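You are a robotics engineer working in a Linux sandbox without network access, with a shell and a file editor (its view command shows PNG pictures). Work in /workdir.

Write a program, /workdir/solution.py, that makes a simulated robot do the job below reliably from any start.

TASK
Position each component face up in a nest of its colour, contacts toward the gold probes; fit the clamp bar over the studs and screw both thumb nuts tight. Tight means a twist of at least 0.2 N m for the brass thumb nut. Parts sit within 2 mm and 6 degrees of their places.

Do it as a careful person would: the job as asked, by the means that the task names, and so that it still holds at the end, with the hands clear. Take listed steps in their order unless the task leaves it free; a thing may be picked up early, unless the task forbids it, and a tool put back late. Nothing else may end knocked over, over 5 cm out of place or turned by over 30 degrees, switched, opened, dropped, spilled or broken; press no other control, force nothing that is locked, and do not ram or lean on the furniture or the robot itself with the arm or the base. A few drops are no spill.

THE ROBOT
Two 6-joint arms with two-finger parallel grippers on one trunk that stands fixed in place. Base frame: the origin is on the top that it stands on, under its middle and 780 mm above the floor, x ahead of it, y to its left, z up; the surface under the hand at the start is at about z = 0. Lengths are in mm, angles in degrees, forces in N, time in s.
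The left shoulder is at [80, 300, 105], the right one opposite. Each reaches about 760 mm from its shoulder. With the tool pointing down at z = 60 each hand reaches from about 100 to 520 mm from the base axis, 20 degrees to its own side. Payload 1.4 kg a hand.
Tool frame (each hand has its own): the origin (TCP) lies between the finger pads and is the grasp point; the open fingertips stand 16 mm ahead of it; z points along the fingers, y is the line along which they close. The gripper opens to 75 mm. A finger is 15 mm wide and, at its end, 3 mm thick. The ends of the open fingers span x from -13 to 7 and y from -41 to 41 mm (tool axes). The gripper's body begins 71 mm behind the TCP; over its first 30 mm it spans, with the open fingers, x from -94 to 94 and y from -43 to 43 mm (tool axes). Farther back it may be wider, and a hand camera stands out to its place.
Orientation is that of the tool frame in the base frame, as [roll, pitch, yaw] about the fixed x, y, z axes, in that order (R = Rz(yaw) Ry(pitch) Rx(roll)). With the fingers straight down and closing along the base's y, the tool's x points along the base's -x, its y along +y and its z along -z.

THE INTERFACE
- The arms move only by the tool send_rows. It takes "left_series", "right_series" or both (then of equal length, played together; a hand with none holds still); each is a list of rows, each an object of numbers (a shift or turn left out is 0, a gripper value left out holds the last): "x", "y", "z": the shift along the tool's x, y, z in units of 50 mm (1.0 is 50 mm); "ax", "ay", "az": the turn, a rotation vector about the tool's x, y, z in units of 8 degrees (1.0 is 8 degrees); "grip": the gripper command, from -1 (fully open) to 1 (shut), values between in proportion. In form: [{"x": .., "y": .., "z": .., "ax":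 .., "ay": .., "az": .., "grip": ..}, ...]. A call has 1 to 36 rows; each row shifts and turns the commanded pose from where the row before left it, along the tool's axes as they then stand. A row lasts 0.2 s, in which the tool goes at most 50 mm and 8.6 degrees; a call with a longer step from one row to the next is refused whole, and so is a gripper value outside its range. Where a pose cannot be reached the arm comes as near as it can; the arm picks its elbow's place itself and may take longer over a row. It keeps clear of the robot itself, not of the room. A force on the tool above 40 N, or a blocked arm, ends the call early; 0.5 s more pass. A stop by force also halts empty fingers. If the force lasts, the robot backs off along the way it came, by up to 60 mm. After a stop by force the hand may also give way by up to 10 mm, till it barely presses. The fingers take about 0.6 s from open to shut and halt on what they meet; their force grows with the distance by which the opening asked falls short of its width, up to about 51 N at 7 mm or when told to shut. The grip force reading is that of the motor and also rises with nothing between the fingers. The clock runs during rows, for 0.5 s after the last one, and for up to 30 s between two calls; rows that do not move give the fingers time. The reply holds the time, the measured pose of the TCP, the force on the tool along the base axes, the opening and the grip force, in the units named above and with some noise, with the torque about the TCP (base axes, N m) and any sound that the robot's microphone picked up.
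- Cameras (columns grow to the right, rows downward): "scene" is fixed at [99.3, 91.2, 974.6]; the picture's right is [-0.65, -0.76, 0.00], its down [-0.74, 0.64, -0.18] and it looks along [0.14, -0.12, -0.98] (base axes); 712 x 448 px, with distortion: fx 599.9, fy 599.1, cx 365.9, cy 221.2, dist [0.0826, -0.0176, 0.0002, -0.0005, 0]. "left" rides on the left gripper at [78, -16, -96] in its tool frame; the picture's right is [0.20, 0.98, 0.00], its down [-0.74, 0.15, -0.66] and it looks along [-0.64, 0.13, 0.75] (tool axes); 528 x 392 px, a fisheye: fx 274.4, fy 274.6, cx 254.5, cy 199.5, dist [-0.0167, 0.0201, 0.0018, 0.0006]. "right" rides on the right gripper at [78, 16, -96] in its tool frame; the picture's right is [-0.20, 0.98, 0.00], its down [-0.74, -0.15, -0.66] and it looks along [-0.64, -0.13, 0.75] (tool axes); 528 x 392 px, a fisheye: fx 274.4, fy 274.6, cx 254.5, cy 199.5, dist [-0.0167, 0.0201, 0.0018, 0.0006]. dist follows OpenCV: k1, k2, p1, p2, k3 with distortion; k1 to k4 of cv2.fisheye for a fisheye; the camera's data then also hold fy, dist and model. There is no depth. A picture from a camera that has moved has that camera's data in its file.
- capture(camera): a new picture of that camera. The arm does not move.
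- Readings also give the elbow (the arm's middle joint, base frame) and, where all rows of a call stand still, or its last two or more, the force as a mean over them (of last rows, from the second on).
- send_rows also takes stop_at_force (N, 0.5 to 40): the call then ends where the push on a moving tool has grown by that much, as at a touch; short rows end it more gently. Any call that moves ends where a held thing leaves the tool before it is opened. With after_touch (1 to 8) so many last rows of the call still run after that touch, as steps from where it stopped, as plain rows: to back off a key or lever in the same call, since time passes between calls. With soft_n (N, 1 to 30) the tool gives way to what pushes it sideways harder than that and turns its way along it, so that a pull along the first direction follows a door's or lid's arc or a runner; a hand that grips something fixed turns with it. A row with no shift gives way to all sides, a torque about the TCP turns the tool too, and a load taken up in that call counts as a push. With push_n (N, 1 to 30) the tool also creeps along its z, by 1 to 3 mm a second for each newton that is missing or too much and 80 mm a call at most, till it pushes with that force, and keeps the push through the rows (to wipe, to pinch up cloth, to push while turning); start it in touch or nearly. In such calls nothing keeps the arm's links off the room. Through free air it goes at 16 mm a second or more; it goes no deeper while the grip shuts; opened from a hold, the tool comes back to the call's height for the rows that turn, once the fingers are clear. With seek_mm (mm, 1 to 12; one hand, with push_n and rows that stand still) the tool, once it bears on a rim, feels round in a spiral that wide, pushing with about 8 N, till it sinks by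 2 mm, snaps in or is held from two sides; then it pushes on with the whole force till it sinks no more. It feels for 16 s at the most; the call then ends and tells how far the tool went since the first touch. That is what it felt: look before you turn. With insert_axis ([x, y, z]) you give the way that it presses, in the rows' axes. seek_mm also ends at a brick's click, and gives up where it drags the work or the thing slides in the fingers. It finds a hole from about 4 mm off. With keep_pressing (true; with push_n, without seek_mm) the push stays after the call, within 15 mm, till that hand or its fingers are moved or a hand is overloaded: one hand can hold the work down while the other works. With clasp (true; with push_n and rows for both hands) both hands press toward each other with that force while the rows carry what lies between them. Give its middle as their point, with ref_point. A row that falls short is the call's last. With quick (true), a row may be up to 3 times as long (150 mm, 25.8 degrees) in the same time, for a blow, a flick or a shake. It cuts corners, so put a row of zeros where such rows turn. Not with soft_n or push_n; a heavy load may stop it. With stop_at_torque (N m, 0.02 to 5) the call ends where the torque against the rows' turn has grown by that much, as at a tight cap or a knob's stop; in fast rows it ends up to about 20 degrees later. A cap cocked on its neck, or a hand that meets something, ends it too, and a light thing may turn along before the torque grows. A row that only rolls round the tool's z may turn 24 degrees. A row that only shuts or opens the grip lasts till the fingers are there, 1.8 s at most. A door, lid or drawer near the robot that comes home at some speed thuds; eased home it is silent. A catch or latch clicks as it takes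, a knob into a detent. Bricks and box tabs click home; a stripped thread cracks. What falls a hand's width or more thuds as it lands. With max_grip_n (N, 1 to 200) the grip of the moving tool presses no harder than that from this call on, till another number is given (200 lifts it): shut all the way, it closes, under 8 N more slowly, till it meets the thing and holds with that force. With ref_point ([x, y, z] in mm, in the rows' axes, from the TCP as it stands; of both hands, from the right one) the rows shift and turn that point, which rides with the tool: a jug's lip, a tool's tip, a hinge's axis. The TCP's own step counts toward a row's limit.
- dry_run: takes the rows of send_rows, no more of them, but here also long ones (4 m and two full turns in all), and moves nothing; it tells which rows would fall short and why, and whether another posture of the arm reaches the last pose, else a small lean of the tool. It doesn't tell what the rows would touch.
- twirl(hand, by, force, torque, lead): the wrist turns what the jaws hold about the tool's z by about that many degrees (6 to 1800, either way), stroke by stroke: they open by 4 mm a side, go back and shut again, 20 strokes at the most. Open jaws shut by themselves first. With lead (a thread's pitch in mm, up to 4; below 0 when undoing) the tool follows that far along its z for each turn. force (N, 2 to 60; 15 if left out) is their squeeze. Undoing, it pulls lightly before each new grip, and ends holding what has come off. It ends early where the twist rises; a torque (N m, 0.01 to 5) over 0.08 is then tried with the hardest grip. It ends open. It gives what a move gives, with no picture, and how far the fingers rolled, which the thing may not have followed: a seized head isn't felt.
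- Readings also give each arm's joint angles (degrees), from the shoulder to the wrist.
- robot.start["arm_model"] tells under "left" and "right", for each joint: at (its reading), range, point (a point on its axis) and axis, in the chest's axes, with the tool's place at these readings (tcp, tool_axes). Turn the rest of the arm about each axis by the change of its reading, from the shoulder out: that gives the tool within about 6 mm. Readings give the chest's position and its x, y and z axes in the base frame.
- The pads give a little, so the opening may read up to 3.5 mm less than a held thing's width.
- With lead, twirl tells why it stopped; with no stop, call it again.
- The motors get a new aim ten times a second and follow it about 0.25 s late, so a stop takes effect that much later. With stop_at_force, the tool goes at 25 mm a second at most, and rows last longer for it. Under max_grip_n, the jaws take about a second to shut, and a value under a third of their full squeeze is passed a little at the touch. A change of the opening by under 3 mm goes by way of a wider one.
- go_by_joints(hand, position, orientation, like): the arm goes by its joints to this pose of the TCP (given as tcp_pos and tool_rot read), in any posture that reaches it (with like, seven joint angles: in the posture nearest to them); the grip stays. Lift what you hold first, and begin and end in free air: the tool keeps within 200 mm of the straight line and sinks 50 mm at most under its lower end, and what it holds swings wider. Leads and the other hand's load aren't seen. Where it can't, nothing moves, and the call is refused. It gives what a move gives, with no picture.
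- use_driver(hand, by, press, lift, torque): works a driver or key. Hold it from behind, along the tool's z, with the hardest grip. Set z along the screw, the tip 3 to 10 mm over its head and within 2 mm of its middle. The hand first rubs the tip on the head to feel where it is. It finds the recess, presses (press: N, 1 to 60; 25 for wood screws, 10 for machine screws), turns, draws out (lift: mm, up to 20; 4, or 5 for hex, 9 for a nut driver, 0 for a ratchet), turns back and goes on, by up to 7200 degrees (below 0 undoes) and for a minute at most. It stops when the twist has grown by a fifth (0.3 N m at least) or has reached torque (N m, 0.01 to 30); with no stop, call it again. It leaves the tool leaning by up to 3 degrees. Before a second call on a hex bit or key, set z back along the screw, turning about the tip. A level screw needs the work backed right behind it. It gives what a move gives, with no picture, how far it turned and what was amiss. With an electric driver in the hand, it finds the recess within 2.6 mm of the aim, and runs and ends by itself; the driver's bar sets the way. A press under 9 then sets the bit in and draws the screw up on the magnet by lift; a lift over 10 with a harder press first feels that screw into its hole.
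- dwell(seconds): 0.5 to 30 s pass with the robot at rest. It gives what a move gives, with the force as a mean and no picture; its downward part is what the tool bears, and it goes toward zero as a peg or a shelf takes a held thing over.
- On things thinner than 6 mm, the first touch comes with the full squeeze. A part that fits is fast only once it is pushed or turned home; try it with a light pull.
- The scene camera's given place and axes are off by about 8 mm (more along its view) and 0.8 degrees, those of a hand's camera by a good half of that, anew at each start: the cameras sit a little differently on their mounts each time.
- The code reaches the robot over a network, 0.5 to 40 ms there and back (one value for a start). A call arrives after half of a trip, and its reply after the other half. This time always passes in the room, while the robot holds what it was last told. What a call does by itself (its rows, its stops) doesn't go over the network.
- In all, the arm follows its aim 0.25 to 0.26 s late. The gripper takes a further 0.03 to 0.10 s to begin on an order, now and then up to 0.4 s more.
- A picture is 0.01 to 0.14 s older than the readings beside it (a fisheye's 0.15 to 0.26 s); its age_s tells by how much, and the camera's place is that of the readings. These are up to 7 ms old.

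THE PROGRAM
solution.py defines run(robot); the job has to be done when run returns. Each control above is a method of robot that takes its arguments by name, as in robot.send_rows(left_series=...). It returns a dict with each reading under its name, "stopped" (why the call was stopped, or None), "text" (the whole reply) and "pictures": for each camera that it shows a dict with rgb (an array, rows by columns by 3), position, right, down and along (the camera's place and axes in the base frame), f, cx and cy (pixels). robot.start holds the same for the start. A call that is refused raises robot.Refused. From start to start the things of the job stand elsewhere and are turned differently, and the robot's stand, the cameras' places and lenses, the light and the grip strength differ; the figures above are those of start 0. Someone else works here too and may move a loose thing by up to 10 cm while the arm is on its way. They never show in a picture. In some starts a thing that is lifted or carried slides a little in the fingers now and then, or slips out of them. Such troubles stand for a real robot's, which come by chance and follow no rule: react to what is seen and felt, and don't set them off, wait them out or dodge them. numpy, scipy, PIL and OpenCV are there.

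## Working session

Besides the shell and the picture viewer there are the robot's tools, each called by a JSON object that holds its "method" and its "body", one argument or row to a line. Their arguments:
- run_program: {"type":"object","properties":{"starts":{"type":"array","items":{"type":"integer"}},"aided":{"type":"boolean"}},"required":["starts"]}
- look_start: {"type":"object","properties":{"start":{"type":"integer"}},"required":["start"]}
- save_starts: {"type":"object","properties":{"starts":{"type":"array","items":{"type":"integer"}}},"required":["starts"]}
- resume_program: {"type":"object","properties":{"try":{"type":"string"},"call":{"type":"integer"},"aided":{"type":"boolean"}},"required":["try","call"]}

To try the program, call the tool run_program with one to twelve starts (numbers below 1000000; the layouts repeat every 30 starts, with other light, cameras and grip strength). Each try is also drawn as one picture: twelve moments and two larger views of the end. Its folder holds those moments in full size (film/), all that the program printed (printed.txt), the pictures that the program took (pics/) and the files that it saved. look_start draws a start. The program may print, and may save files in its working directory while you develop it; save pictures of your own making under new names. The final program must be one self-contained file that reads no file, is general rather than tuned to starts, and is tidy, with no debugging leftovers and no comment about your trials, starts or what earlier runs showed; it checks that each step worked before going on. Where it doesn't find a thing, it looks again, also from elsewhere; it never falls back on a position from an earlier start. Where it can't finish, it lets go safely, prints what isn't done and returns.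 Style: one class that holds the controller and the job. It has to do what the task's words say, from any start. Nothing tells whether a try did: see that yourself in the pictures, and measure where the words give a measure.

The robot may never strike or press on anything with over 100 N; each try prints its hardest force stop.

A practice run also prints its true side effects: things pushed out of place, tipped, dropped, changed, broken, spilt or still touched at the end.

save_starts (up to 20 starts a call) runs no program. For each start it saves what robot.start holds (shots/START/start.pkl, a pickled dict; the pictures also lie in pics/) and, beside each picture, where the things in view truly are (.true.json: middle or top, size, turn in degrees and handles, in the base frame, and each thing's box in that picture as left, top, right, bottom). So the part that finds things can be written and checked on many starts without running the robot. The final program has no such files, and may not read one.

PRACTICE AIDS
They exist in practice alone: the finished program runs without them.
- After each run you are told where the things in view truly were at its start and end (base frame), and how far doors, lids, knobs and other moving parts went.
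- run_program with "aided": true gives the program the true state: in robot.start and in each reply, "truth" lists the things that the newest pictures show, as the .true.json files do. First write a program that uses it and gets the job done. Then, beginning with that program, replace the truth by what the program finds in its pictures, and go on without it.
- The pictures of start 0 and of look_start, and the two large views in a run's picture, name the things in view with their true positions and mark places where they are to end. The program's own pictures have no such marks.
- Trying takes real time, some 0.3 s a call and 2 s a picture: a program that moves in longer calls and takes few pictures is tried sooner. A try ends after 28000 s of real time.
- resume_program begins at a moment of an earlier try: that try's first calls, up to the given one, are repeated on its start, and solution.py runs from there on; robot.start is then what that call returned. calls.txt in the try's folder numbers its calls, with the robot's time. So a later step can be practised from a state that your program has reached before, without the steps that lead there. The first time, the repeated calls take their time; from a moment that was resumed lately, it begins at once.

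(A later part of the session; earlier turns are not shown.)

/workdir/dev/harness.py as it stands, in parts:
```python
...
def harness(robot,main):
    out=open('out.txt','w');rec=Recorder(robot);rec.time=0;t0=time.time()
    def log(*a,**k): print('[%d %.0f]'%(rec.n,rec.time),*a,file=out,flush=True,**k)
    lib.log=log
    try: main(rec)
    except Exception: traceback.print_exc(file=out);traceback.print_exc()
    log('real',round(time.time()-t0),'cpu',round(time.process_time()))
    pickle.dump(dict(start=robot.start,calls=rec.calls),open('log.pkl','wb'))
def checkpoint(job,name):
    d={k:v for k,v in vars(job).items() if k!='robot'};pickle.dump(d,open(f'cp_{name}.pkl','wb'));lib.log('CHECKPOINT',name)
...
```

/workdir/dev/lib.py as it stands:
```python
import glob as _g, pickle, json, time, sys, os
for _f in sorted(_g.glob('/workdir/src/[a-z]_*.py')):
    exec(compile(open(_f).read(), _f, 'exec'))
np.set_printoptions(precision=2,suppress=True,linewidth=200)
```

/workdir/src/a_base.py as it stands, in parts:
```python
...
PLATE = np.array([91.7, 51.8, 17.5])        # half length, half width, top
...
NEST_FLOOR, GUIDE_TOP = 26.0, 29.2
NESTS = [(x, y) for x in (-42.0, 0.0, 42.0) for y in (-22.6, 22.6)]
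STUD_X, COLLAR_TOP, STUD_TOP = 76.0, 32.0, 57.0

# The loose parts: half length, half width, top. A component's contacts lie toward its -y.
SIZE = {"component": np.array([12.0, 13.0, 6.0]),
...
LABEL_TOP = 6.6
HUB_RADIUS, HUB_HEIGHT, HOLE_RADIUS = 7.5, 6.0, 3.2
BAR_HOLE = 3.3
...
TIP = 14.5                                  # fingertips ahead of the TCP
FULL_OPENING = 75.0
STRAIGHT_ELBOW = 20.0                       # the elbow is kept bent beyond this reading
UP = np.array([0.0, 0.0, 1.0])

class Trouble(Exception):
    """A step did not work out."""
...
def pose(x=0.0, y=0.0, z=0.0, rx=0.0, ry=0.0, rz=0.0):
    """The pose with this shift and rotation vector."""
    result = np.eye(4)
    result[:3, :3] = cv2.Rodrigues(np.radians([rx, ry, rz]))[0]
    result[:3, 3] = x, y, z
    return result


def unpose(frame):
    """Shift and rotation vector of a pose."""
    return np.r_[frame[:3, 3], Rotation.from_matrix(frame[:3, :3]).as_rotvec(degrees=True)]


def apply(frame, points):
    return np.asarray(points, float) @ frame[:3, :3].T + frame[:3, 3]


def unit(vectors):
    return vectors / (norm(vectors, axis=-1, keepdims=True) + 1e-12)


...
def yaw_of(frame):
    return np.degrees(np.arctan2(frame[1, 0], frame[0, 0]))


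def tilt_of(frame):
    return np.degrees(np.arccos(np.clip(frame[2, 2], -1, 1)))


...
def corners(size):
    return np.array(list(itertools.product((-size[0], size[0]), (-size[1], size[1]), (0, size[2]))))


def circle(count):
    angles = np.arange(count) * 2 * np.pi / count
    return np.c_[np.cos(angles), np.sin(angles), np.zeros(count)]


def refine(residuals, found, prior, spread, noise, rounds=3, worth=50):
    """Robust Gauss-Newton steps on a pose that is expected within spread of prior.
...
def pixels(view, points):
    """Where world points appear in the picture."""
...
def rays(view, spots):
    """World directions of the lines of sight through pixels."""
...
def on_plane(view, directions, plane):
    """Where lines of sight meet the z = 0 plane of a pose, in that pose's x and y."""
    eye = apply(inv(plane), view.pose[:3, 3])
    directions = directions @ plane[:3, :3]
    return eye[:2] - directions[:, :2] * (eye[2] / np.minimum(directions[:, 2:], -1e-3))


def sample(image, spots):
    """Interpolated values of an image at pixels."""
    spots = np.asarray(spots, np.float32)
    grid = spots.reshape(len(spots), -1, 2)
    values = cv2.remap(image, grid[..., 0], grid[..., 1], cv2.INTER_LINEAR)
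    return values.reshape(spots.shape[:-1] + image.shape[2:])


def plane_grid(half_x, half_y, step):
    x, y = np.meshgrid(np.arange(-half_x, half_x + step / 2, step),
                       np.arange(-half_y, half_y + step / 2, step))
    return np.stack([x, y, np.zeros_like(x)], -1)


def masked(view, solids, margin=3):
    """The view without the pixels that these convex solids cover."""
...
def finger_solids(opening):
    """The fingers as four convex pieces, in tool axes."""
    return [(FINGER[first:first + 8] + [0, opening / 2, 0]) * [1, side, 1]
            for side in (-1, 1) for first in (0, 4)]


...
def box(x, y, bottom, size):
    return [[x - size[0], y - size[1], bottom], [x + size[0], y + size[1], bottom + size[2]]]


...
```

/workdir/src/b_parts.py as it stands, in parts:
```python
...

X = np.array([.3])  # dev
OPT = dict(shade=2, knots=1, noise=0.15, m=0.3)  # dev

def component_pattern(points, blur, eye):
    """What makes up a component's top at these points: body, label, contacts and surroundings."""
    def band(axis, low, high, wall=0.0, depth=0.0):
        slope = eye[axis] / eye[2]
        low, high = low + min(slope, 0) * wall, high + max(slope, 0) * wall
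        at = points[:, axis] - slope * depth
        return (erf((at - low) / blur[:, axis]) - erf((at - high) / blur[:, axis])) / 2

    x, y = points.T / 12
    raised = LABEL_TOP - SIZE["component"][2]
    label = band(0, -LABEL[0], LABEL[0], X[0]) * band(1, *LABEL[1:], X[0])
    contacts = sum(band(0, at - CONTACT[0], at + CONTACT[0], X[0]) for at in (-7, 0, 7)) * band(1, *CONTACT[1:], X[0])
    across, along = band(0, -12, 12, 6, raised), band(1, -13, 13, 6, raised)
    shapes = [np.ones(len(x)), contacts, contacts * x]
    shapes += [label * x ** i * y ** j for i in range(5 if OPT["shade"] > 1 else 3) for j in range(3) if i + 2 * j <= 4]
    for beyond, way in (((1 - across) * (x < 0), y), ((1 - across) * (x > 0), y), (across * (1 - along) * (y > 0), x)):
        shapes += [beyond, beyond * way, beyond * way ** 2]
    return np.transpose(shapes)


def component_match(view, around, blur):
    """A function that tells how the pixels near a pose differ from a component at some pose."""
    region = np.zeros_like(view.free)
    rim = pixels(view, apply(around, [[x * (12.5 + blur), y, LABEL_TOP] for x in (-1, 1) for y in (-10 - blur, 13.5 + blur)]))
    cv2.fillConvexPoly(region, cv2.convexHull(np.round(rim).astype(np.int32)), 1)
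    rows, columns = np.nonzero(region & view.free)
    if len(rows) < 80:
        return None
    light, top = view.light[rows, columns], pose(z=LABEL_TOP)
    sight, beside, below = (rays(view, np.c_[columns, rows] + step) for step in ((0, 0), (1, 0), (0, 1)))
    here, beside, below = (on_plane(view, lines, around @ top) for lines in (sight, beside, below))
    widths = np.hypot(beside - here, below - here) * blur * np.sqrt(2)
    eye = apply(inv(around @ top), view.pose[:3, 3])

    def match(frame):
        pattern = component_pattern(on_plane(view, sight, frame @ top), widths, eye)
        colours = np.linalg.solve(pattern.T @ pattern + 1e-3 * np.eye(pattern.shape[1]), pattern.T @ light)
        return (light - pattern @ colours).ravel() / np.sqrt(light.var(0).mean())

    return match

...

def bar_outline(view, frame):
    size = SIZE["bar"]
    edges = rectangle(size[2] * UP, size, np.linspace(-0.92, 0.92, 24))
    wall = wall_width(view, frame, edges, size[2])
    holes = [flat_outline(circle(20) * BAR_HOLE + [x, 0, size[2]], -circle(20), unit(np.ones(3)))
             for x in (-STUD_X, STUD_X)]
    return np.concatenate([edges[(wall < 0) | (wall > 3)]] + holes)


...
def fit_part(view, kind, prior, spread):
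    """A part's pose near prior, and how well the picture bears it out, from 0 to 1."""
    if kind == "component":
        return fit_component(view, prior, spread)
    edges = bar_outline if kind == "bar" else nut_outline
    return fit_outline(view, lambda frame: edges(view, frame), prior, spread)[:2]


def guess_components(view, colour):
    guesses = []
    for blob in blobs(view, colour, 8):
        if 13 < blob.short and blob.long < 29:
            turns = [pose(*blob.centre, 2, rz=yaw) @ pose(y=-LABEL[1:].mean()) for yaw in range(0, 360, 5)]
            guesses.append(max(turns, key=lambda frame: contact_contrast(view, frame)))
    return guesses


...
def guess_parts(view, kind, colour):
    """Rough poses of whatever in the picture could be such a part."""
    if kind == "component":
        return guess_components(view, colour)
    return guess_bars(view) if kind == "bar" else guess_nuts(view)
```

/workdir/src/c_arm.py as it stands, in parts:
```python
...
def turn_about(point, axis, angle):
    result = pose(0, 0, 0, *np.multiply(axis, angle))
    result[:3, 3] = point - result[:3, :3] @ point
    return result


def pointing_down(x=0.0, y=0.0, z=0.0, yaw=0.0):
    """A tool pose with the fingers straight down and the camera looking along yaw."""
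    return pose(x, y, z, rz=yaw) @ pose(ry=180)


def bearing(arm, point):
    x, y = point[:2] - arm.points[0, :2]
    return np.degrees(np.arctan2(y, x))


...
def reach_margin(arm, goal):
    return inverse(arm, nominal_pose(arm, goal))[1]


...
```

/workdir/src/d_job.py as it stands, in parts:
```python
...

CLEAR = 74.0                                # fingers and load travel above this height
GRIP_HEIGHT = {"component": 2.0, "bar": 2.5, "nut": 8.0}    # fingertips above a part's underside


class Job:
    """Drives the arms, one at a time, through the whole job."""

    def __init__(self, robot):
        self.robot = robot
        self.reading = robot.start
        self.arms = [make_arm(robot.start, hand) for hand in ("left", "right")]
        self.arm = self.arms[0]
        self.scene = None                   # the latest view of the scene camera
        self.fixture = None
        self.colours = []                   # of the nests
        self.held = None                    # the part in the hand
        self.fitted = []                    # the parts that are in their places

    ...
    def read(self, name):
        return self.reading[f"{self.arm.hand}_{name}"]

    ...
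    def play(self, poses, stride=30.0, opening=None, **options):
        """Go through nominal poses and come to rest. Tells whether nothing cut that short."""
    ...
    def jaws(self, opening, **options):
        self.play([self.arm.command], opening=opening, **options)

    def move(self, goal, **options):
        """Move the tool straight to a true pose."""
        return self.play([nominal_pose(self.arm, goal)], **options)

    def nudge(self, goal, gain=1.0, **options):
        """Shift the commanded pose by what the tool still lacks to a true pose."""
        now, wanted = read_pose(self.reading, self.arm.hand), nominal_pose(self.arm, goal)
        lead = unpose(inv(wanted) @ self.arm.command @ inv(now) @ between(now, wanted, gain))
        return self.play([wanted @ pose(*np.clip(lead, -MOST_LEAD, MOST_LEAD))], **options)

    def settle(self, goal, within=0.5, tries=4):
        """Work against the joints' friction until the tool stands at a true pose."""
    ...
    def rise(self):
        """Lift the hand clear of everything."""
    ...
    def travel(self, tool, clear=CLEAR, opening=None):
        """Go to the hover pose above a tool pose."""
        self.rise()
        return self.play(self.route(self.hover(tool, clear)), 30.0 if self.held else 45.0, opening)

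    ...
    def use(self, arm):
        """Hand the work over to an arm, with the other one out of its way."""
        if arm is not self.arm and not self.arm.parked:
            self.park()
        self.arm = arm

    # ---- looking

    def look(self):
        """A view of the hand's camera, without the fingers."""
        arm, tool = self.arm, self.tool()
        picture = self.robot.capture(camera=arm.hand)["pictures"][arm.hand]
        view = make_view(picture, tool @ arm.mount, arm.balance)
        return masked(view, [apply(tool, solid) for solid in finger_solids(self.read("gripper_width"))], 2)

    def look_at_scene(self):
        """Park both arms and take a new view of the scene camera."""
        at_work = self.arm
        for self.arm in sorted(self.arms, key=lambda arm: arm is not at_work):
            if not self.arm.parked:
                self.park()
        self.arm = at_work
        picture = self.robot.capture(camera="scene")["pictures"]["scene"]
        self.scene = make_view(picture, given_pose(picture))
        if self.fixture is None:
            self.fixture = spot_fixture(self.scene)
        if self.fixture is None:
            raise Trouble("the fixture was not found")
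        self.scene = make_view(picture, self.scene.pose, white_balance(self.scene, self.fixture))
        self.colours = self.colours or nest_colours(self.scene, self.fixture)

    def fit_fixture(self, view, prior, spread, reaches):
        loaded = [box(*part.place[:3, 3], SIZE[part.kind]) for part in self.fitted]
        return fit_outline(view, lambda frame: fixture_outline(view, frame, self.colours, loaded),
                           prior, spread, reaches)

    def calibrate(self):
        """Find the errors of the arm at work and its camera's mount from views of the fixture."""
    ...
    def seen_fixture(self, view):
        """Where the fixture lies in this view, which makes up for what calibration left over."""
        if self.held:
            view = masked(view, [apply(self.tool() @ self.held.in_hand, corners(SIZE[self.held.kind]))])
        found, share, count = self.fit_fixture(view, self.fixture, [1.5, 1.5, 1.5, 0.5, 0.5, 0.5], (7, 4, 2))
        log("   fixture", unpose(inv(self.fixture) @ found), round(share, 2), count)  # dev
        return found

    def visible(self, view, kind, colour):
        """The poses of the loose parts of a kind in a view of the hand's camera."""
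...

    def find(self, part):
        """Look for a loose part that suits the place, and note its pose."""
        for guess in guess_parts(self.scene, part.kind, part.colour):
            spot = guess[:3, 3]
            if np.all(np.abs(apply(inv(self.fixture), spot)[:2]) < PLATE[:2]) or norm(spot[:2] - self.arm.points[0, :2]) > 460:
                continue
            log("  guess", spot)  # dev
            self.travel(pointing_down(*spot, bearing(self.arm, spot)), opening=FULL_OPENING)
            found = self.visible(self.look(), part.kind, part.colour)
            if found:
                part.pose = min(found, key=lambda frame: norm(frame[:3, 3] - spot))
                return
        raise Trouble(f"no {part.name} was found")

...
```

View /workdir/runs/007_start5/film.png

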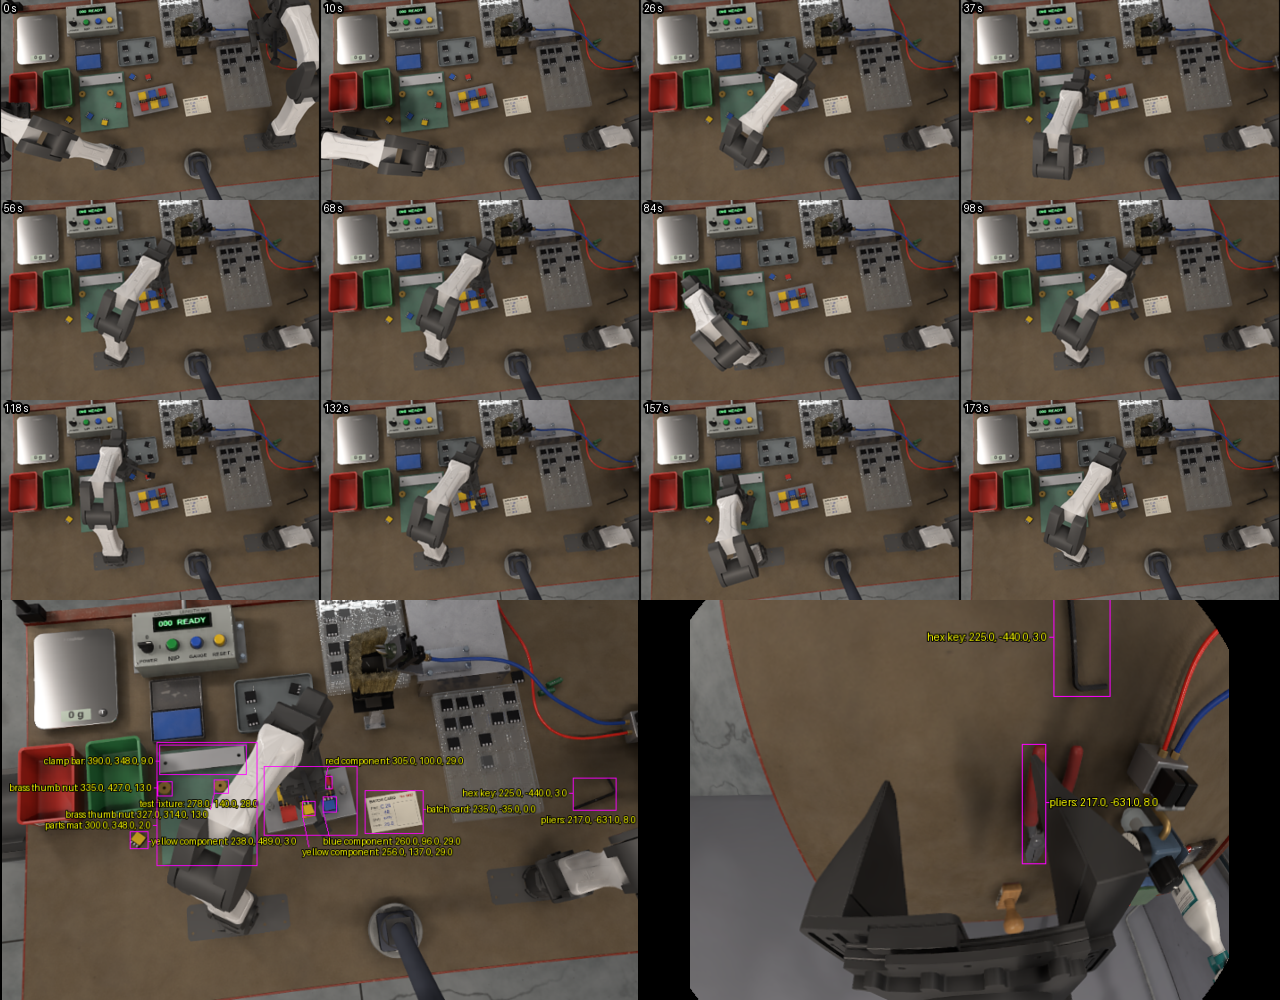

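```bash
cd /workdir; python3 - <<'EOF'
s=open('src/a_base.py').read()
a=s.index('# The loose parts');b=s.index('HUB_RADIUS, HUB')
s=s[:a]+'''# The loose parts: half length, half width, top. The fingers close along a part's y.
SIZE = {"component": np.array([13.0, 12.0, 6.0]),
        "bar": np.array([88.0, 20.0, 10.0]),
        "nut": np.array([13.0, 13.0, 17.0])}
# On a component, whose contacts lie toward its -x: from x, to x, half width.
LABEL, CONTACT = (-7.1, 12.1, 11.12), (-13.0, -8.55, 1.85)
LABEL_TOP, CONTACT_PITCH = 6.6, 7.0
'''+s[b:]
open('src/a_base.py','w').write(s)
s=open('src/b_parts.py').read()
a=s.index('X = np.array');b=s.index('def bar_outline')
s=s[:a]+'''def component_pattern(points, blur, eye):
    """The shapes that make up a component's top at these points, each with a colour of its own.

    They are the body, the contacts, the label with its shading, and what lies beyond three sides.
    """
    def band(axis, low, high, wall=0.0, depth=0.0):
        slope = eye[axis] / eye[2]
        low, high = low + min(slope, 0) * wall, high + max(slope, 0) * wall
        at = points[:, axis] - slope * depth
        return (erf((at - low) / blur[:, axis]) - erf((at - high) / blur[:, axis])) / 2

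    length, width, height = SIZE["component"]
    x, y = points.T / width
    label = band(0, *LABEL[:2]) * band(1, -LABEL[2], LABEL[2])
    contacts = band(0, *CONTACT[:2]) * sum(band(1, at - CONTACT[2], at + CONTACT[2])
                                           for at in (-CONTACT_PITCH, 0, CONTACT_PITCH))
    along = band(0, -length, length, height, LABEL_TOP - height)
    across = band(1, -width, width, height, LABEL_TOP - height)
    shapes = [np.ones(len(x)), contacts, contacts * y]
    shapes += [label * x ** i * y ** j for i in range(3) for j in range(5 - 2 * i)]
    for beyond, way in ((1 - across) * (y < 0), x), ((1 - across) * (y > 0), x), (across * (1 - along) * (x > 0), y):
        shapes += [beyond, beyond * way, beyond * way ** 2]
    return np.transpose(shapes)


def component_match(view, around, blur):
    """A function that tells how the pixels near a pose differ from a component at some pose."""
    length, width, _ = SIZE["component"] + blur + 0.5
    rim = [[x, y, LABEL_TOP] for x in (CONTACT[0] + 1.8, length) for y in (-width, width)]
    hull = cv2.convexHull(np.round(pixels(view, apply(around, rim))).astype(np.int32))
    rows, columns = np.nonzero(cv2.fillConvexPoly(np.zeros_like(view.free), hull, 1) & view.free)
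    if len(rows) < max(80, 0.6 * cv2.contourArea(hull)):
        return None
    light = cv2.GaussianBlur(view.light, (0, 0), np.sqrt(blur ** 2 - LENS_BLUR ** 2) + 0.01)[rows, columns]
    top = pose(z=LABEL_TOP)
    sight, beside, below = (rays(view, np.c_[columns, rows] + step) for step in ((0, 0), (1, 0), (0, 1)))
    here, beside, below = (on_plane(view, lines, around @ top) for lines in (sight, beside, below))
    widths = np.hypot(beside - here, below - here) * blur * np.sqrt(2)
    eye = apply(inv(around @ top), view.pose[:3, 3])

    def match(frame):
        pattern = component_pattern(on_plane(view, sight, frame @ top), widths, eye)
        colours = np.linalg.solve(pattern.T @ pattern + 1e-3 * np.eye(pattern.shape[1]), pattern.T @ light)
        return (light - pattern @ colours).ravel() / np.sqrt(light.var(0).mean() + 1e-9)

    return match


def contact_contrast(view, frame):
    """How much whiter the dullest of a component's contacts shows than the gaps between them."""
    points = [[np.mean(CONTACT[:2]), y * CONTACT_PITCH, LABEL_TOP] for y in (-1, 0, 1, -0.5, 0.5)]
    white = sample(view.rgb, pixels(view, apply(frame, points))).min(-1)
    return white[:3].min() - white[3:].mean()


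def fit_component(view, prior, spread):
    found = prior
    for blur, worth in ((2.5, 100), (LENS_BLUR, 1000), (LENS_BLUR, 1000)):
        match = component_match(view, found, blur)
        if match is None:
            return prior, 0.0
        found = refine(match, found, prior, spread, blur / 8, rounds=5, worth=worth)
    return found, (1 - match(found).var()) * (contact_contrast(view, found) > 0.02)


'''+s[b:]
s=s.replace("pose(y=-LABEL[1:].mean())","pose(-np.mean(LABEL[:2]))")
s+='''

def bare_mask(view, ground):
    """The pixels that show nothing but table, whose colour is ground, or plain green mat."""
    smooth = cv2.GaussianBlur(view.rgb, (0, 0), 1.2) + 0.02
    like_table = norm(unit(smooth) - unit(ground), axis=-1) < 0.09
    hue, saturation, _ = cv2.split(cv2.cvtColor(smooth, cv2.COLOR_RGB2HSV))
    like_mat = (np.abs(hue - 148) < 22) & (np.abs(saturation - 0.3) < 0.15)
    contrast = cv2.morphologyEx(np.log(smooth), cv2.MORPH_GRADIENT, np.ones((3, 3))).max(-1)
    return ((like_table | like_mat) & (contrast < 0.11)).astype(np.uint8) & view.free
'''
open('src/b_parts.py','w').write(s)
s=open('src/a_base.py').read()
s=s.replace("UP = np.array","LENS_BLUR = 1.2                             # pixels\nUP = np.array")
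open('src/a_base.py','w').write(s)

s=open('src/d_job.py').read()
a=s.index('CLEAR = 74');b=s.index('class Job')
s=s[:a]+'''CLEAR = 74.0                                # fingers and load travel above this height
MOST_LEAN = 24.0                            # of the tool near the table
MOST_LEAD = np.array([7, 7, 10, 2.5, 2.5, 2.5])     # of the commanded pose over a blocked tool
# For each kind of part: the height of the fingertips above its underside, the quality of a fit
# that counts as seeing it, and how far above its place it meets the guides or studs.
GRIP_HEIGHT = {"component": 2.0, "bar": 2.5, "nut": 7.5}
SURE = {"component": 0.85, "bar": 0.7, "nut": 0.7}
ENTRY = {"component": GUIDE_TOP - NEST_FLOOR, "bar": STUD_TOP - COLLAR_TOP,
         "nut": STUD_TOP - COLLAR_TOP - SIZE["bar"][2]}


'''+s[b:]
s=s.replace('''        self.fixture = None
''','''        self.ground = None                  # the table's colour
        self.fixture = None
''',1)
s=s.replace('''        self.colours = self.colours or''','''        self.ground = np.median(sample(self.scene.rgb, pixels(self.scene, plane_grid(80, 250, 10) + [130, 0, 0])), (0, 1))
        self.colours = self.colours or''')
s=s.replace("loaded = [box(*part.place[:3, 3], SIZE[part.kind]) for part in self.fitted]","loaded = [np.sort(apply(part.place, corners(SIZE[part.kind])), 0)[[0, -1]] for part in self.fitted]")
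a=s.index('    def find(self')
s=s[:a]+'''    def lookouts(self, part):
        """Spots worth a look for a part: where it was last, what the scene shows, then everywhere."""
        if part.pose is not None:
            yield part.pose[:3, 3]
        for fresh in (False, True):
            if fresh:
                self.look_at_scene()
            guesses = [fit_part(self.scene, part.kind, guess, [4, 4, 1, 1, 1, 8])
                       for guess in guess_parts(self.scene, part.kind, part.colour)
                       if np.any(np.abs(apply(inv(self.fixture), guess[:3, 3])[:2]) > PLATE[:2])]
            for guess, quality in sorted(guesses, key=lambda pair: -pair[1]):
                if quality > (0.0 if fresh else 0.6):
                    yield guess[:3, 3]
        for x, y in itertools.product((330, 180), range(-200, 601, 160)):
            yield np.array([x, y, 0.0])

    def find(self, part):
        """Look for a loose part of the right kind and colour. Notes its pose and gives the view."""
        for spot in self.lookouts(part):
            near = [arm for arm in [self.arm] + self.arms if norm(spot[:2] - arm.points[0, :2]) < 465]
            if not near:
                continue
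            self.use(near[0])
            log("  lookout", spot, self.arm.hand)  # dev
            self.travel(pointing_down(*spot, bearing(self.arm, spot)), opening=FULL_OPENING)
            view = self.look()
            found = self.visible(view, part.kind, part.colour)
            if found:
                part.pose = min(found, key=lambda frame: norm(frame[:3, 3] - spot))
                return view
        raise Trouble(f"no {part.name} was found")

    # ---- planning

    def grasps(self, kind, leans=(0,)):
        """The ways to hold a part, each with the tool's pose in the part's frame."""
        toward_camera = 15.0 if kind == "bar" else -1.0
        return [Record(yaw=yaw, lean=lean, tool=pointing_down(0, 0, GRIP_HEIGHT[kind] + 3, yaw)
                       @ pose(toward_camera, ry=lean) @ pose(z=3 - TIP))
                for yaw in range(0, 360, 30 if kind == "nut" else 180) for lean in leans]

    def finishes(self, part):
        """The arms and upright grasps with which a part can be fitted, and the place for each."""
        found = []
        for arm, place, grasp in itertools.product(self.arms, part.places, self.grasps(part.kind)):
            tool = self.fixture @ place @ grasp.tool
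            margin = min(reach_margin(arm, pose(z=height) @ tool @ pose(rz=roll))
                         for height in (0, ENTRY[part.kind] + 10)
                         for roll in ((0, 45, 90) if part.kind == "nut" else (0,)))
            if margin > 3:
                found.append(Record(arm=arm, place=place, grasp=grasp, margin=min(margin, 20)))
        if not found:
            raise Trouble("its place is out of reach")
        return found

    def plan(self, part, view):
        """The best pick: an arm, a grasp, and the finish that suits them if there is one."""
        finishes, picks = self.finishes(part), []
        sights = [(each, bare_mask(each, self.ground)) for each in (view, self.scene)]
        fingers = np.concatenate([(solid[:, None] + solid).reshape(-1, 3) / 2
                                  for solid in finger_solids(2 * SIZE[part.kind][1] + 20)])
        for arm, grasp in itertools.product(self.arms, self.grasps(part.kind, (0, -15, 15, -30, 30, -70, 70))):
            tool = part.pose @ grasp.tool
            if 180 - tilt_of(tool) > MOST_LEAN:
                continue
            margin = min(reach_margin(arm, tool @ pose(z=-height)) for height in (0, 20))
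            if margin < 2.5:
                continue
            in_doubt = np.mean(np.all([sample(bare, pixels(each, apply(tool, fingers))) == 0 for each, bare in sights], 0))
            finish = max((each for each in finishes if each.arm is arm and grasp.lean == 0
                          and (part.kind != "component" or each.grasp.yaw == grasp.yaw)),
                         key=lambda each: each.margin, default=None)
            merit = (min(margin, 12) + (20 + finish.margin / 4 if finish else 0) - abs(grasp.lean) / 3
                     - 200 * in_doubt - 60 * abs(tool[2, 1]) + 4 * (arm is self.arm))
            picks.append(Record(arm=arm, grasp=grasp, finish=finish, finishes=finishes, merit=merit))
            picks[-1].dbg = (arm.hand, grasp.yaw, grasp.lean, round(margin), round(float(in_doubt), 2), finish and round(finish.margin), round(merit))  # dev
        if not picks:
            raise Trouble("it lies where no hand can take it")
        log("  plan", [p.dbg for p in sorted(picks, key=lambda p: -p.merit)[:4]])  # dev
        return max(picks, key=lambda each: each.merit)

    def footprint(self, part, frame):
        """Points of the table that a part put down at this pose needs free, with the fingers."""
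        length, width, _ = SIZE[part.kind]
        return apply(frame, plane_grid(length + 18, width + 24, 3))

    def resting_tool(self, spot, in_hand):
        """The tool pose that sets a held part down at a spot, as level as the tool may lean."""
        tool = spot @ inv(in_hand)
        excess = max(0.0, 180 - tilt_of(tool) - MOST_LEAN)
        tool = turn_about(spot[:3, 3], unit(np.cross(tool[:3, 2], -UP)), excess) @ tool
        return pose(z=-apply(tool @ in_hand, hull_points(self.held.kind))[:, 2].min()) @ tool

    def free_spots(self, part, finishes):
        """Bare places for the part in the hand from which it can be taken for one of the finishes."""
        bare = bare_mask(self.scene, self.ground)
        middle = (self.tool()[:2, 3] + self.fixture[:2, 3] + [100, 0]) / 3
        for x, y in sorted(itertools.product(range(110, 400, 20), range(-240, 560, 20)), key=lambda xy: norm(xy - middle)):
            choices = []
            for yaw in range(0, 360, 15 if part.kind == "bar" else 30):
                spot = pose(x, y, rz=yaw)
                if sample(bare, pixels(self.scene, self.footprint(part, spot))).all():
                    margin = reach_margin(self.arm, pose(z=20) @ self.resting_tool(spot, part.in_hand))
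                    if margin > 6 and (not finishes or any(
                            reach_margin(each.arm, pose(z=20) @ spot @ each.grasp.tool) > 12 for each in finishes)):
                        choices.append((margin, spot))
            if choices:
                yield max(choices, key=lambda pair: pair[0])[1]

    # ---- handling

    def pick(self, part, grasp):
        """Close in on a part under the camera's guidance and grip it."""
        width = 2 * SIZE[part.kind][1]
        self.travel(part.pose @ grasp, opening=width + 13)
        above = SIZE[part.kind][2] - GRIP_HEIGHT[part.kind]
        for height in (above + 16, above + 2, 0.0):
            found, quality = fit_part(self.look(), part.kind, part.pose, [4, 4, 1.5, 1, 1, 3])
            log("  pick", height, unpose(found), round(quality, 2), unpose(inv(found @ grasp) @ self.tool()))  # dev
            if quality < SURE[part.kind]:
                raise Trouble("it is no longer where it was seen")
            part.pose = levelled(found)
            self.nudge(part.pose @ grasp @ pose(z=-height), stride=20.0)
        self.settle(part.pose @ grasp, [1.5, 2.0, 0.8, 2, 2, 2], 3)
        part.in_hand = inv(grasp) @ pose(*(inv(self.tool() @ inv(grasp)) @ part.pose)[:3, 3] * [1, 0, 1])
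        self.jaws(0.0, max_grip_n=200 if part.kind == "bar" else 25)
        log("  width", self.read("gripper_width"), self.read("finger_force"))  # dev
        self.held = part
        self.scene = masked(self.scene, [apply(part.pose, corners(SIZE[part.kind] + [6, 6, 0]))])
        self.check_hold()

    def check_hold(self):
        if not -4.0 < self.read("gripper_width") - 2 * SIZE[self.held.kind][1] < 1.5:
            self.held = None
            raise Trouble("it is not in the fingers")

    def watch(self):
        """Take a picture to see how the part sits in the hand. Gives the view."""
        self.check_hold()
        part, tool, view = self.held, self.tool(), self.look()
        found, quality = fit_part(view, part.kind, tool @ part.in_hand, [3, 0.5, 3, 0.5, 6, 0.5])
        slide = unpose(inv(tool @ part.in_hand) @ found)
        if part.kind != "bar" and np.all(np.abs(slide) < [2.5, 2.5, 2.2, 5, 5, 5]):
            found, quality = fit_part(view, part.kind, tool @ part.in_hand, [2, 0.5, 0.1, 0.02, 0.02, 0.2])
        log("   in hand", slide, unpose(inv(tool @ part.in_hand) @ found), round(quality, 3), self.read("gripper_width"))  # dev
        part.in_hand = inv(tool) @ found
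        return view

    def release(self, gap=9.0):
        part, self.held = self.held, None
        part.pose = self.tool() @ part.in_hand
        self.jaws(2 * SIZE[part.kind][1] + gap)

    def put_down(self, part, finishes=()):
        """Set the part in the hand down on a bare spot of the table."""
        for spot in self.free_spots(part, finishes):
            log("  spot", unpose(spot))  # dev
            if not self.travel(self.resting_tool(spot, part.in_hand)):
                continue
            view = masked(self.watch(), [apply(self.tool() @ part.in_hand, corners(SIZE[part.kind]))], 6)
            spots = pixels(view, self.footprint(part, spot))
            shown = sample(cv2.erode(view.free, np.ones((15, 15))), spots)
            blocked = np.mean(shown > sample(bare_mask(view, self.ground), spots))
            log("  blocked", blocked)  # dev
            if blocked < 0.03:
                tool = self.resting_tool(spot, part.in_hand)
                self.move(pose(z=10) @ tool, stride=20.0)
                self.nudge(pose(z=-2) @ tool, stride=4.0)
                self.release(13.0)
                self.move(self.tool() @ pose(z=-15))
                return
        raise Trouble("there is no room to put it down")

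    def offset(self, part, fixture):
        """How far the part in the hand is from its place."""
        return unpose(inv(fixture @ part.place) @ self.tool() @ part.in_hand)

    def insert(self, part):
        """Lower the part in the hand into its place, trying again while it catches on the rim."""
        entry, fixture = ENTRY[part.kind], self.fixture

        def goal(height):
            return fixture @ pose(z=height) @ part.place @ inv(part.in_hand)

        self.travel(goal(entry + 10))
        fixture = self.seen_fixture(self.watch())
        for _ in range(6):
            self.move(goal(entry + 10), stride=20.0)
            for height in (6.0, 3.5, 1.5):
                if height > 3:
                    fixture = self.seen_fixture(self.watch())
                self.nudge(goal(entry + height))
                log("   at", height, self.offset(part, fixture))  # dev
            self.nudge(goal(entry - 6.5), stride=4.0)
            log("   pressed", self.offset(part, fixture), self.read("ft_force"))  # dev
            for radius in (2.0, 3.5):
                if self.offset(part, fixture)[2] > max(entry - 4.5, 0.8):
                    self.play([self.arm.command @ pose(*point) for point in [*circle(6) * radius, UP * 0]])
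                    log("   wiggled", self.offset(part, fixture), self.read("ft_force"))  # dev
            fixture = self.seen_fixture(self.watch())
            log("   seen", self.offset(part, fixture))  # dev
            if self.offset(part, fixture)[2] < max(entry - 4, 1.8):
                return fixture
        raise Trouble("it does not go into its place")

    def fetch(self, part):
        """Get a part into a hand in a grasp that suits its place, by way of the table if need be."""
        for _ in range(5):
            pick = self.plan(part, self.find(part))
            fresh = not pick.arm.calibrated
            self.use(pick.arm)
            if fresh:
                continue
            self.pick(part, pick.grasp.tool)
            if pick.finish:
                part.in_hand = part.in_hand @ pose(rz=pick.grasp.yaw * (part.kind != "component"))
                part.place = pick.finish.place @ pose(rz=pick.finish.grasp.yaw * (part.kind != "component"))
                return
            self.put_down(part, pick.finishes)
        raise Trouble("no grasp was found that suits its place")
'''
s=s.replace('''        self.arm = arm

''','''        self.arm = arm
        if not arm.calibrated:
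            self.calibrate()

''')
open('src/d_job.py','w').write(s)
s=open('src/b_parts.py').read()
s=s.replace('def component_pattern','''def hull_points(kind):
    """Points whose convex hull is the part."""
    if kind != "nut":
        return corners(SIZE[kind])
    radius, _, top = SIZE["nut"]
    return np.concatenate([circle(16) * r + z * UP for r, z in ((HUB_RADIUS, 0), (radius, HUB_HEIGHT), (radius, top))])


def levelled(frame):
    """A pose that is nearly level, made level."""
    return pose(*frame[:3, 3], rz=yaw_of(frame)) if tilt_of(frame) < 4 else frame


def component_pattern''',1)
open('src/b_parts.py','w').write(s)
EOF
cat > solution.py <<'EOF'
import sys
sys.path.insert(0,'/workdir/dev')
from harness import *
def main(robot):
    log=lib.log
    j=Job(robot);j.look_at_scene();j.calibrate();checkpoint(j,'cal')
    for c in j.colours:
        places=[pose(x,y,NEST_FLOOR,rz=90*np.sign(y)) for (x,y),k in zip(NESTS,j.colours) if k==c]
        p=Record(kind='component',colour=c,name=c,pose=None,places=[q for q in places if not any(norm((q-f.place)[:3,3])<1 for f in j.fitted)])
        log(c);j.fetch(p);F=j.insert(p);j.release()
        j.fitted.append(p);j.move(pose(z=25)@j.tool())
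        v=j.look();F=j.seen_fixture(v)
        f,q=fit_part(v,'component',F@p.place,[2,2,2,3,3,3]);log('risen',unpose(inv(F@p.place)@f),q)
    j.rise();checkpoint(j,'comps')
    p=Record(kind='bar',colour=None,name='bar',pose=None,places=[pose(z=COLLAR_TOP)])
    j.fetch(p);checkpoint(j,'barheld');F=j.insert(p)
    for h in(12,5,-3):
        j.play([pose(z=-8)@j.arm.command],4);log(j.offset(p,F),j.read('ft_force'))
    j.release();j.fitted.append(p);j.rise();checkpoint(j,'bar')
def run(robot): harness(robot,main)
EOF
```

```text
(no output)
```

{"method": "run_program", "body": {
  "starts": [5]
}}

```text
start 5: the program ran to its end; ended at 147 s after 128 calls; force stops 0; side effects: none; picture: runs/009_start5/film.png
truly, at the start (base frame, mm): test fixture middle [278.0, 140.0, 28.0], turned 96.0 degrees; red component middle [274.0, 287.0, 7.0], turned 166.0 degrees; blue component middle [243.0, 405.0, 7.0], turned 142.0 degrees; yellow component middle [210.0, 346.0, 7.0], turned 73.0 degrees; blue component middle [390.0, 218.0, 3.0], turned -38.0 degrees; yellow component middle [238.0, 489.0, 3.0], turned -131.0 degrees; red component middle [380.0, 152.0, 3.0], turned -81.0 degrees; clamp bar middle [390.0, 348.0, 9.0], turned -90.0 degrees; brass thumb nut middle [335.0, 427.0, 13.0], turned 2.0 degrees; brass thumb nut middle [327.0, 314.0, 13.0], turned -90.0 degrees; air hose middle [439.0, -333.0, 82.0]; finished component middle [401.0, -307.0, 27.0], turned -90.0 degrees; finished component middle [401.0, -274.0, 27.0], turned -91.0 degrees; finished component middle [444.0, -306.0, 27.0], turned -91.0 degrees; finished component middle [358.0, -241.0, 27.0], turned -88.0 degrees; finished component middle [444.0, -240.0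, 27.0], turned -88.0 degrees
truly, at the end (base frame, mm): test fixture middle [278.0, 140.0, 28.0], turned 96.0 degrees; red component middle [274.0, 287.0, 7.0], turned 166.0 degrees; blue component middle [301.0, 143.0, 29.0], turned -84.0 degrees; yellow component middle [210.0, 346.0, 7.0], turned 73.0 degrees; blue component middle [260.0, 96.0, 29.0], turned 95.0 degrees; yellow component middle [209.0, 568.0, 3.0], turned -130.0 degrees; red component middle [304.0, 100.0, 29.0], turned -84.0 degrees; clamp bar middle [390.0, 348.0, 9.0], turned -90.0 degrees; brass thumb nut middle [335.0, 427.0, 13.0], turned 2.0 degrees; brass thumb nut middle [327.0, 314.0, 13.0], turned -90.0 degrees; good bin middle [360.0, 510.0, 30.0], turned -88.0 degrees; parts mat middle [300.0, 348.0, 2.0], turned -90.0 degrees; hex key middle [225.0, -440.0, 3.0], turned -75.0 degrees; pliers middle [217.0, -631.0, 8.0], turned -86.0 degrees; reject bin middle [360.0, 640.0, 30.0], turned -90.0 degrees; pressure knob middle [350.0, -630.0, 112.0], turned to 200.0 degrees (shut 0.0, open 280.0)
truly, parts that move: pressure knob turns from 0 (shut) to 280 (open) degrees: 200 at the start, 200 to 200 on the way, 200 at the end; first near bristle tuft turns from 0 (shut) to 50 (open) degrees: 0 at the start, 0 to 0 on the way, 0 at the end; first near bristle tips slides from 0 (shut) to 28 (open) mm: -0 at the start, -0 to -0 on the way, -0 at the end; first left bristle tuft turns from 0 (shut) to 50 (open) degrees: 0 at the start, 0 to 0 on the way, 0 at the end
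Traceback (most recent call last):
  File "/workdir/dev/harness.py", line 22, in harness
    try: main(rec)
         ~~~~^^^^^
  File "solution.py", line 10, in main
    log(c);j.fetch(p);F=j.insert(p);j.release()
           ~~~~~~~^^^
  File "/workdir/src/d_job.py", line 440, in fetch
    self.pick(part, pick.grasp.tool)
    ~~~~~~~~~^^^^^^^^^^^^^^^^^^^^^^^
  File "/workdir/src/d_job.py", line 347, in pick
    raise Trouble("it is no longer where it was seen")
lib.Trouble: it is no longer where it was seen
```

```bash
cd /workdir; ls runs | tail -1; grep -v -e ' cal ' -e fixture -e cand -e settle $(ls -d runs/* | tail -1)/out.txt | sed 's/  */ /g' | cut -c1-170 | awk 'NR<60 || /pressed|wiggled|seen|risen|CHECK|Error|Trouble|line|spot|block/'
```

```text
009_start5
[23 26] mount [ 80.52 -10.56 -93. -34.71 -27.49 75.02] 0.9846153846153847
[23 26]
errors
[[ 5.97 -3.23 0.05 -0.03 0.01 -0.13]
 [ 0.68 -0.36 0.91 -0.33 1.46 -1.05]
 [ 0. 0.04 -0.04 0.53 0.09 0.01]
 [-0.83 0.03 -0.21 0.13 0.25 0.01]]
[[-0.04 0.8 0.39 -0.01 0.05 0.16]
 [ 0.74 -0.1 0.09 -0.33 -0.35 -0.26]
 [-1.13 -0.38 -0.02 0.2 -0.05 0.06]
 [-0.09 0.08 -0.01 0.06 -0.02 0.15]
 [ 0.22 0.16 -0.36 0.03 0.28 -0.09]
 [-0.68 -0.12 -0.27 0.05 -0.08 0.06]
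 [ 0.66 -0.75 0.05 -0.02 -0.03 -0.07]
 [ 0.14 0.32 0.19 -0.17 0.05 -0.06]]
[23 26] CHECKPOINT cal
[23 26] red
[23 26] lookout [384.2 149.81 2.09] left
[25 32] plan [('left', 0, 0, 26, 0.05, 20, 30), ('left', 0, -15, 43, 0.01, None, 9), ('left', 0, 15, 8, 0.12, None, -17)]
[27 34] pick 20.0 [385.15 150.49 -1.73 1.7 -1.29 8.98] 0.99 [ -1.47 0.47 -72.96 0.78 0.95 0.54]
[29 36] pick 6.0 [384.82 149.29 -1.63 0.81 -0.97 8.69] 0.99 [ -2.37 2.39 -23.81 0.59 0.17 -0.36]
[31 37] pick 0.0 [384.55 148.82 -1.96 0.51 -1.56 8.6 ] 0.98 [-1.15 1.43 -6.02 0.46 1.63 -0.45]
[33 40] width 23.2 22.4
[36 43] in hand [-0.63 -0.2 1.62 -0.43 -0.26 0.48] [ 0.45 -0.07 0.14 -0. -0. 0.2 ] 0.959 23.2
[38 44] in hand [-0.82 -0.06 1.16 -0.23 -0.3 0.29] [-0.04 0.01 0.08 -0. -0. 0.07] 0.96 23.2
[39 46] at 6.0 [-0.65 0.41 9.9 0.01 0.19 0.19]
[40 46] in hand [-0.99 -0.09 1.32 -0.26 -0.16 0.17] [-0.05 0.01 0.09 -0. -0. 0.09] 0.961 23.2
[41 47] at 3.5 [ 0.05 -0.37 6.96 0.1 0.19 -0.04]
[42 48] at 1.5 [-0.67 0.22 1.38 0.01 -0.01 -0.24]
[43 49] pressed [ 0.53 -0.42 0.19 -0.09 -0.31 -0.23] [-0.2, -0.3, 0.5]
[44 49] in hand [-1.24 -0.09 1.24 -0.24 1.12 0.3 ] [-0.13 0.03 0.02 -0. 0. 0.11] 0.94 23.2
[44 49] seen [ 0.3 -0.37 0.23 -0.11 -0.32 -0.12]
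[47 51] risen [-0.74 -0.35 0.06 0.22 -0.12 0.21] 0.9554344493974867
[47 51] blue
[47 51] lookout [393.31 214.44 2.73] left
[50 55] plan [('left', 180, 0, 13, 0.13, 20, 14), ('left', 180, 15, 20, 0.07, None, -3), ('left', 0, 0, 29, 0.29, 20, -18), ('left', 0, -15, 36, 0.22, None, -34)]
[52 59] pick 20.0 [393.27 215.23 -1.67 0.52 0.15 51.37] 0.99 [ 1.77 0.53 -73.79 0.23 0.84 -0.77]
[54 61] pick 6.0 [392.35 214.29 -2.44 -0.68 1.31 51.59] 0.98 [ -0.46 1. -23.95 -0.18 1.97 0.23]
[56 62] pick 0.0 [392.28 214.4 -1.97 -0.04 0.83 51.56] 0.99 [ 0.13 -0.05 -4.92 -0.04 0.66 0.11]
[58 65] width 23.2 22.1
[61 71] in hand [-1.69 -0.09 -1.06 0.43 1.94 0.49] [-0.49 -0.09 0.08 0. 0.01 0.35] 0.974 23.2
[63 73] in hand [-1.65 -0.02 -1.65 0.25 2.31 0.35] [-0.01 0.11 0.03 0. 0.01 0.41] 0.971 23.2
[64 74] at 6.0 [ 0.54 0.4 9.42 -0.09 -0.1 0.02]
[65 74] in hand [-1.16 -0.07 -1.12 0.19 1.77 -0.05] [ 0.02 -0.01 0.04 0. 0.01 0.03] 0.976 23.2
[66 75] at 3.5 [-0.19 0.44 7.38 -0.08 0.01 0.17]
[67 76] at 1.5 [ 0.21 0.6 4.19 0.02 0.1 -0.03]
[68 77] pressed [-0.45 0.28 0.7 0.21 0.29 -0.23] [1.4, 0.5, 3.6]
[69 77] in hand [ 0.17 0.02 0.41 0.56 0.41 -0.48] [ 0.05 -0.04 0.11 0. 0.01 -0.2 ] 0.978 23.2
[69 77] seen [-0.02 0.52 0.91 0.26 0.29 -0.57]
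[72 80] risen [ 0.43 -0.25 0.61 0.52 -0.69 -0.67] 0.9767816099914021
[72 80] blue
[72 80] lookout [248.5 402.2 2.02] left
[75 84] plan [('left', 180, -15, 35, 0.02, None, 5), ('left', 180, 0, 33, 0.05, None, 4), ('left', 180, 15, 21, 0.06, None, -4)]
[77 86] pick 20.0 [ 247.41 405.93 2.93 0.56 1.56 -128.44] 0.99 [-20.91 0.84 -69.77 -1.2 -0.12 0.32]
[79 88] pick 6.0 [ 246.29 404.6 1.52 0.51 0.91 -128.55] 0.98 [ -2.08 -1.15 -23.01 0.21 0.41 -0.15]
[81 89] pick 0.0 [ 247.08 406.01 2.14 -0.11 1.31 -127.91] 0.97 [ 1.42 0.27 -6.3 1.02 0.43 0.14]
[86 94] width 23.2 22.8
[86 94] spot [ 170. 180. 0. -0. -0. -150.]
[89 99] in hand [ 1.62 -0.12 0.71 -0.04 1.25 -0.12] [ 1.36 -0.23 0.38 -0. 0.02 -0.29] 0.956 23.0
[89 99] blocked 0.0
[117 136] pressed [-0.5 -0.23 -0.13 -0.17 -0.05 0.03] [-0.1, 0.3, 3.9]
[118 136] seen [-0.28 0.23 -0.1 0.03 0.01 0.03]
[121 138] risen [-0.23 0.23 -0.1 -0.53 0.37 0.12] 0.9509646130904617
 File "/workdir/dev/harness.py", line 22, in harness
 File "solution.py", line 10, in main
 File "/workdir/src/d_job.py", line 440, in fetch
 File "/workdir/src/d_job.py", line 347, in pick
 raise Trouble("it is no longer where it was seen")
lib.Trouble: it is no longer where it was seen
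```

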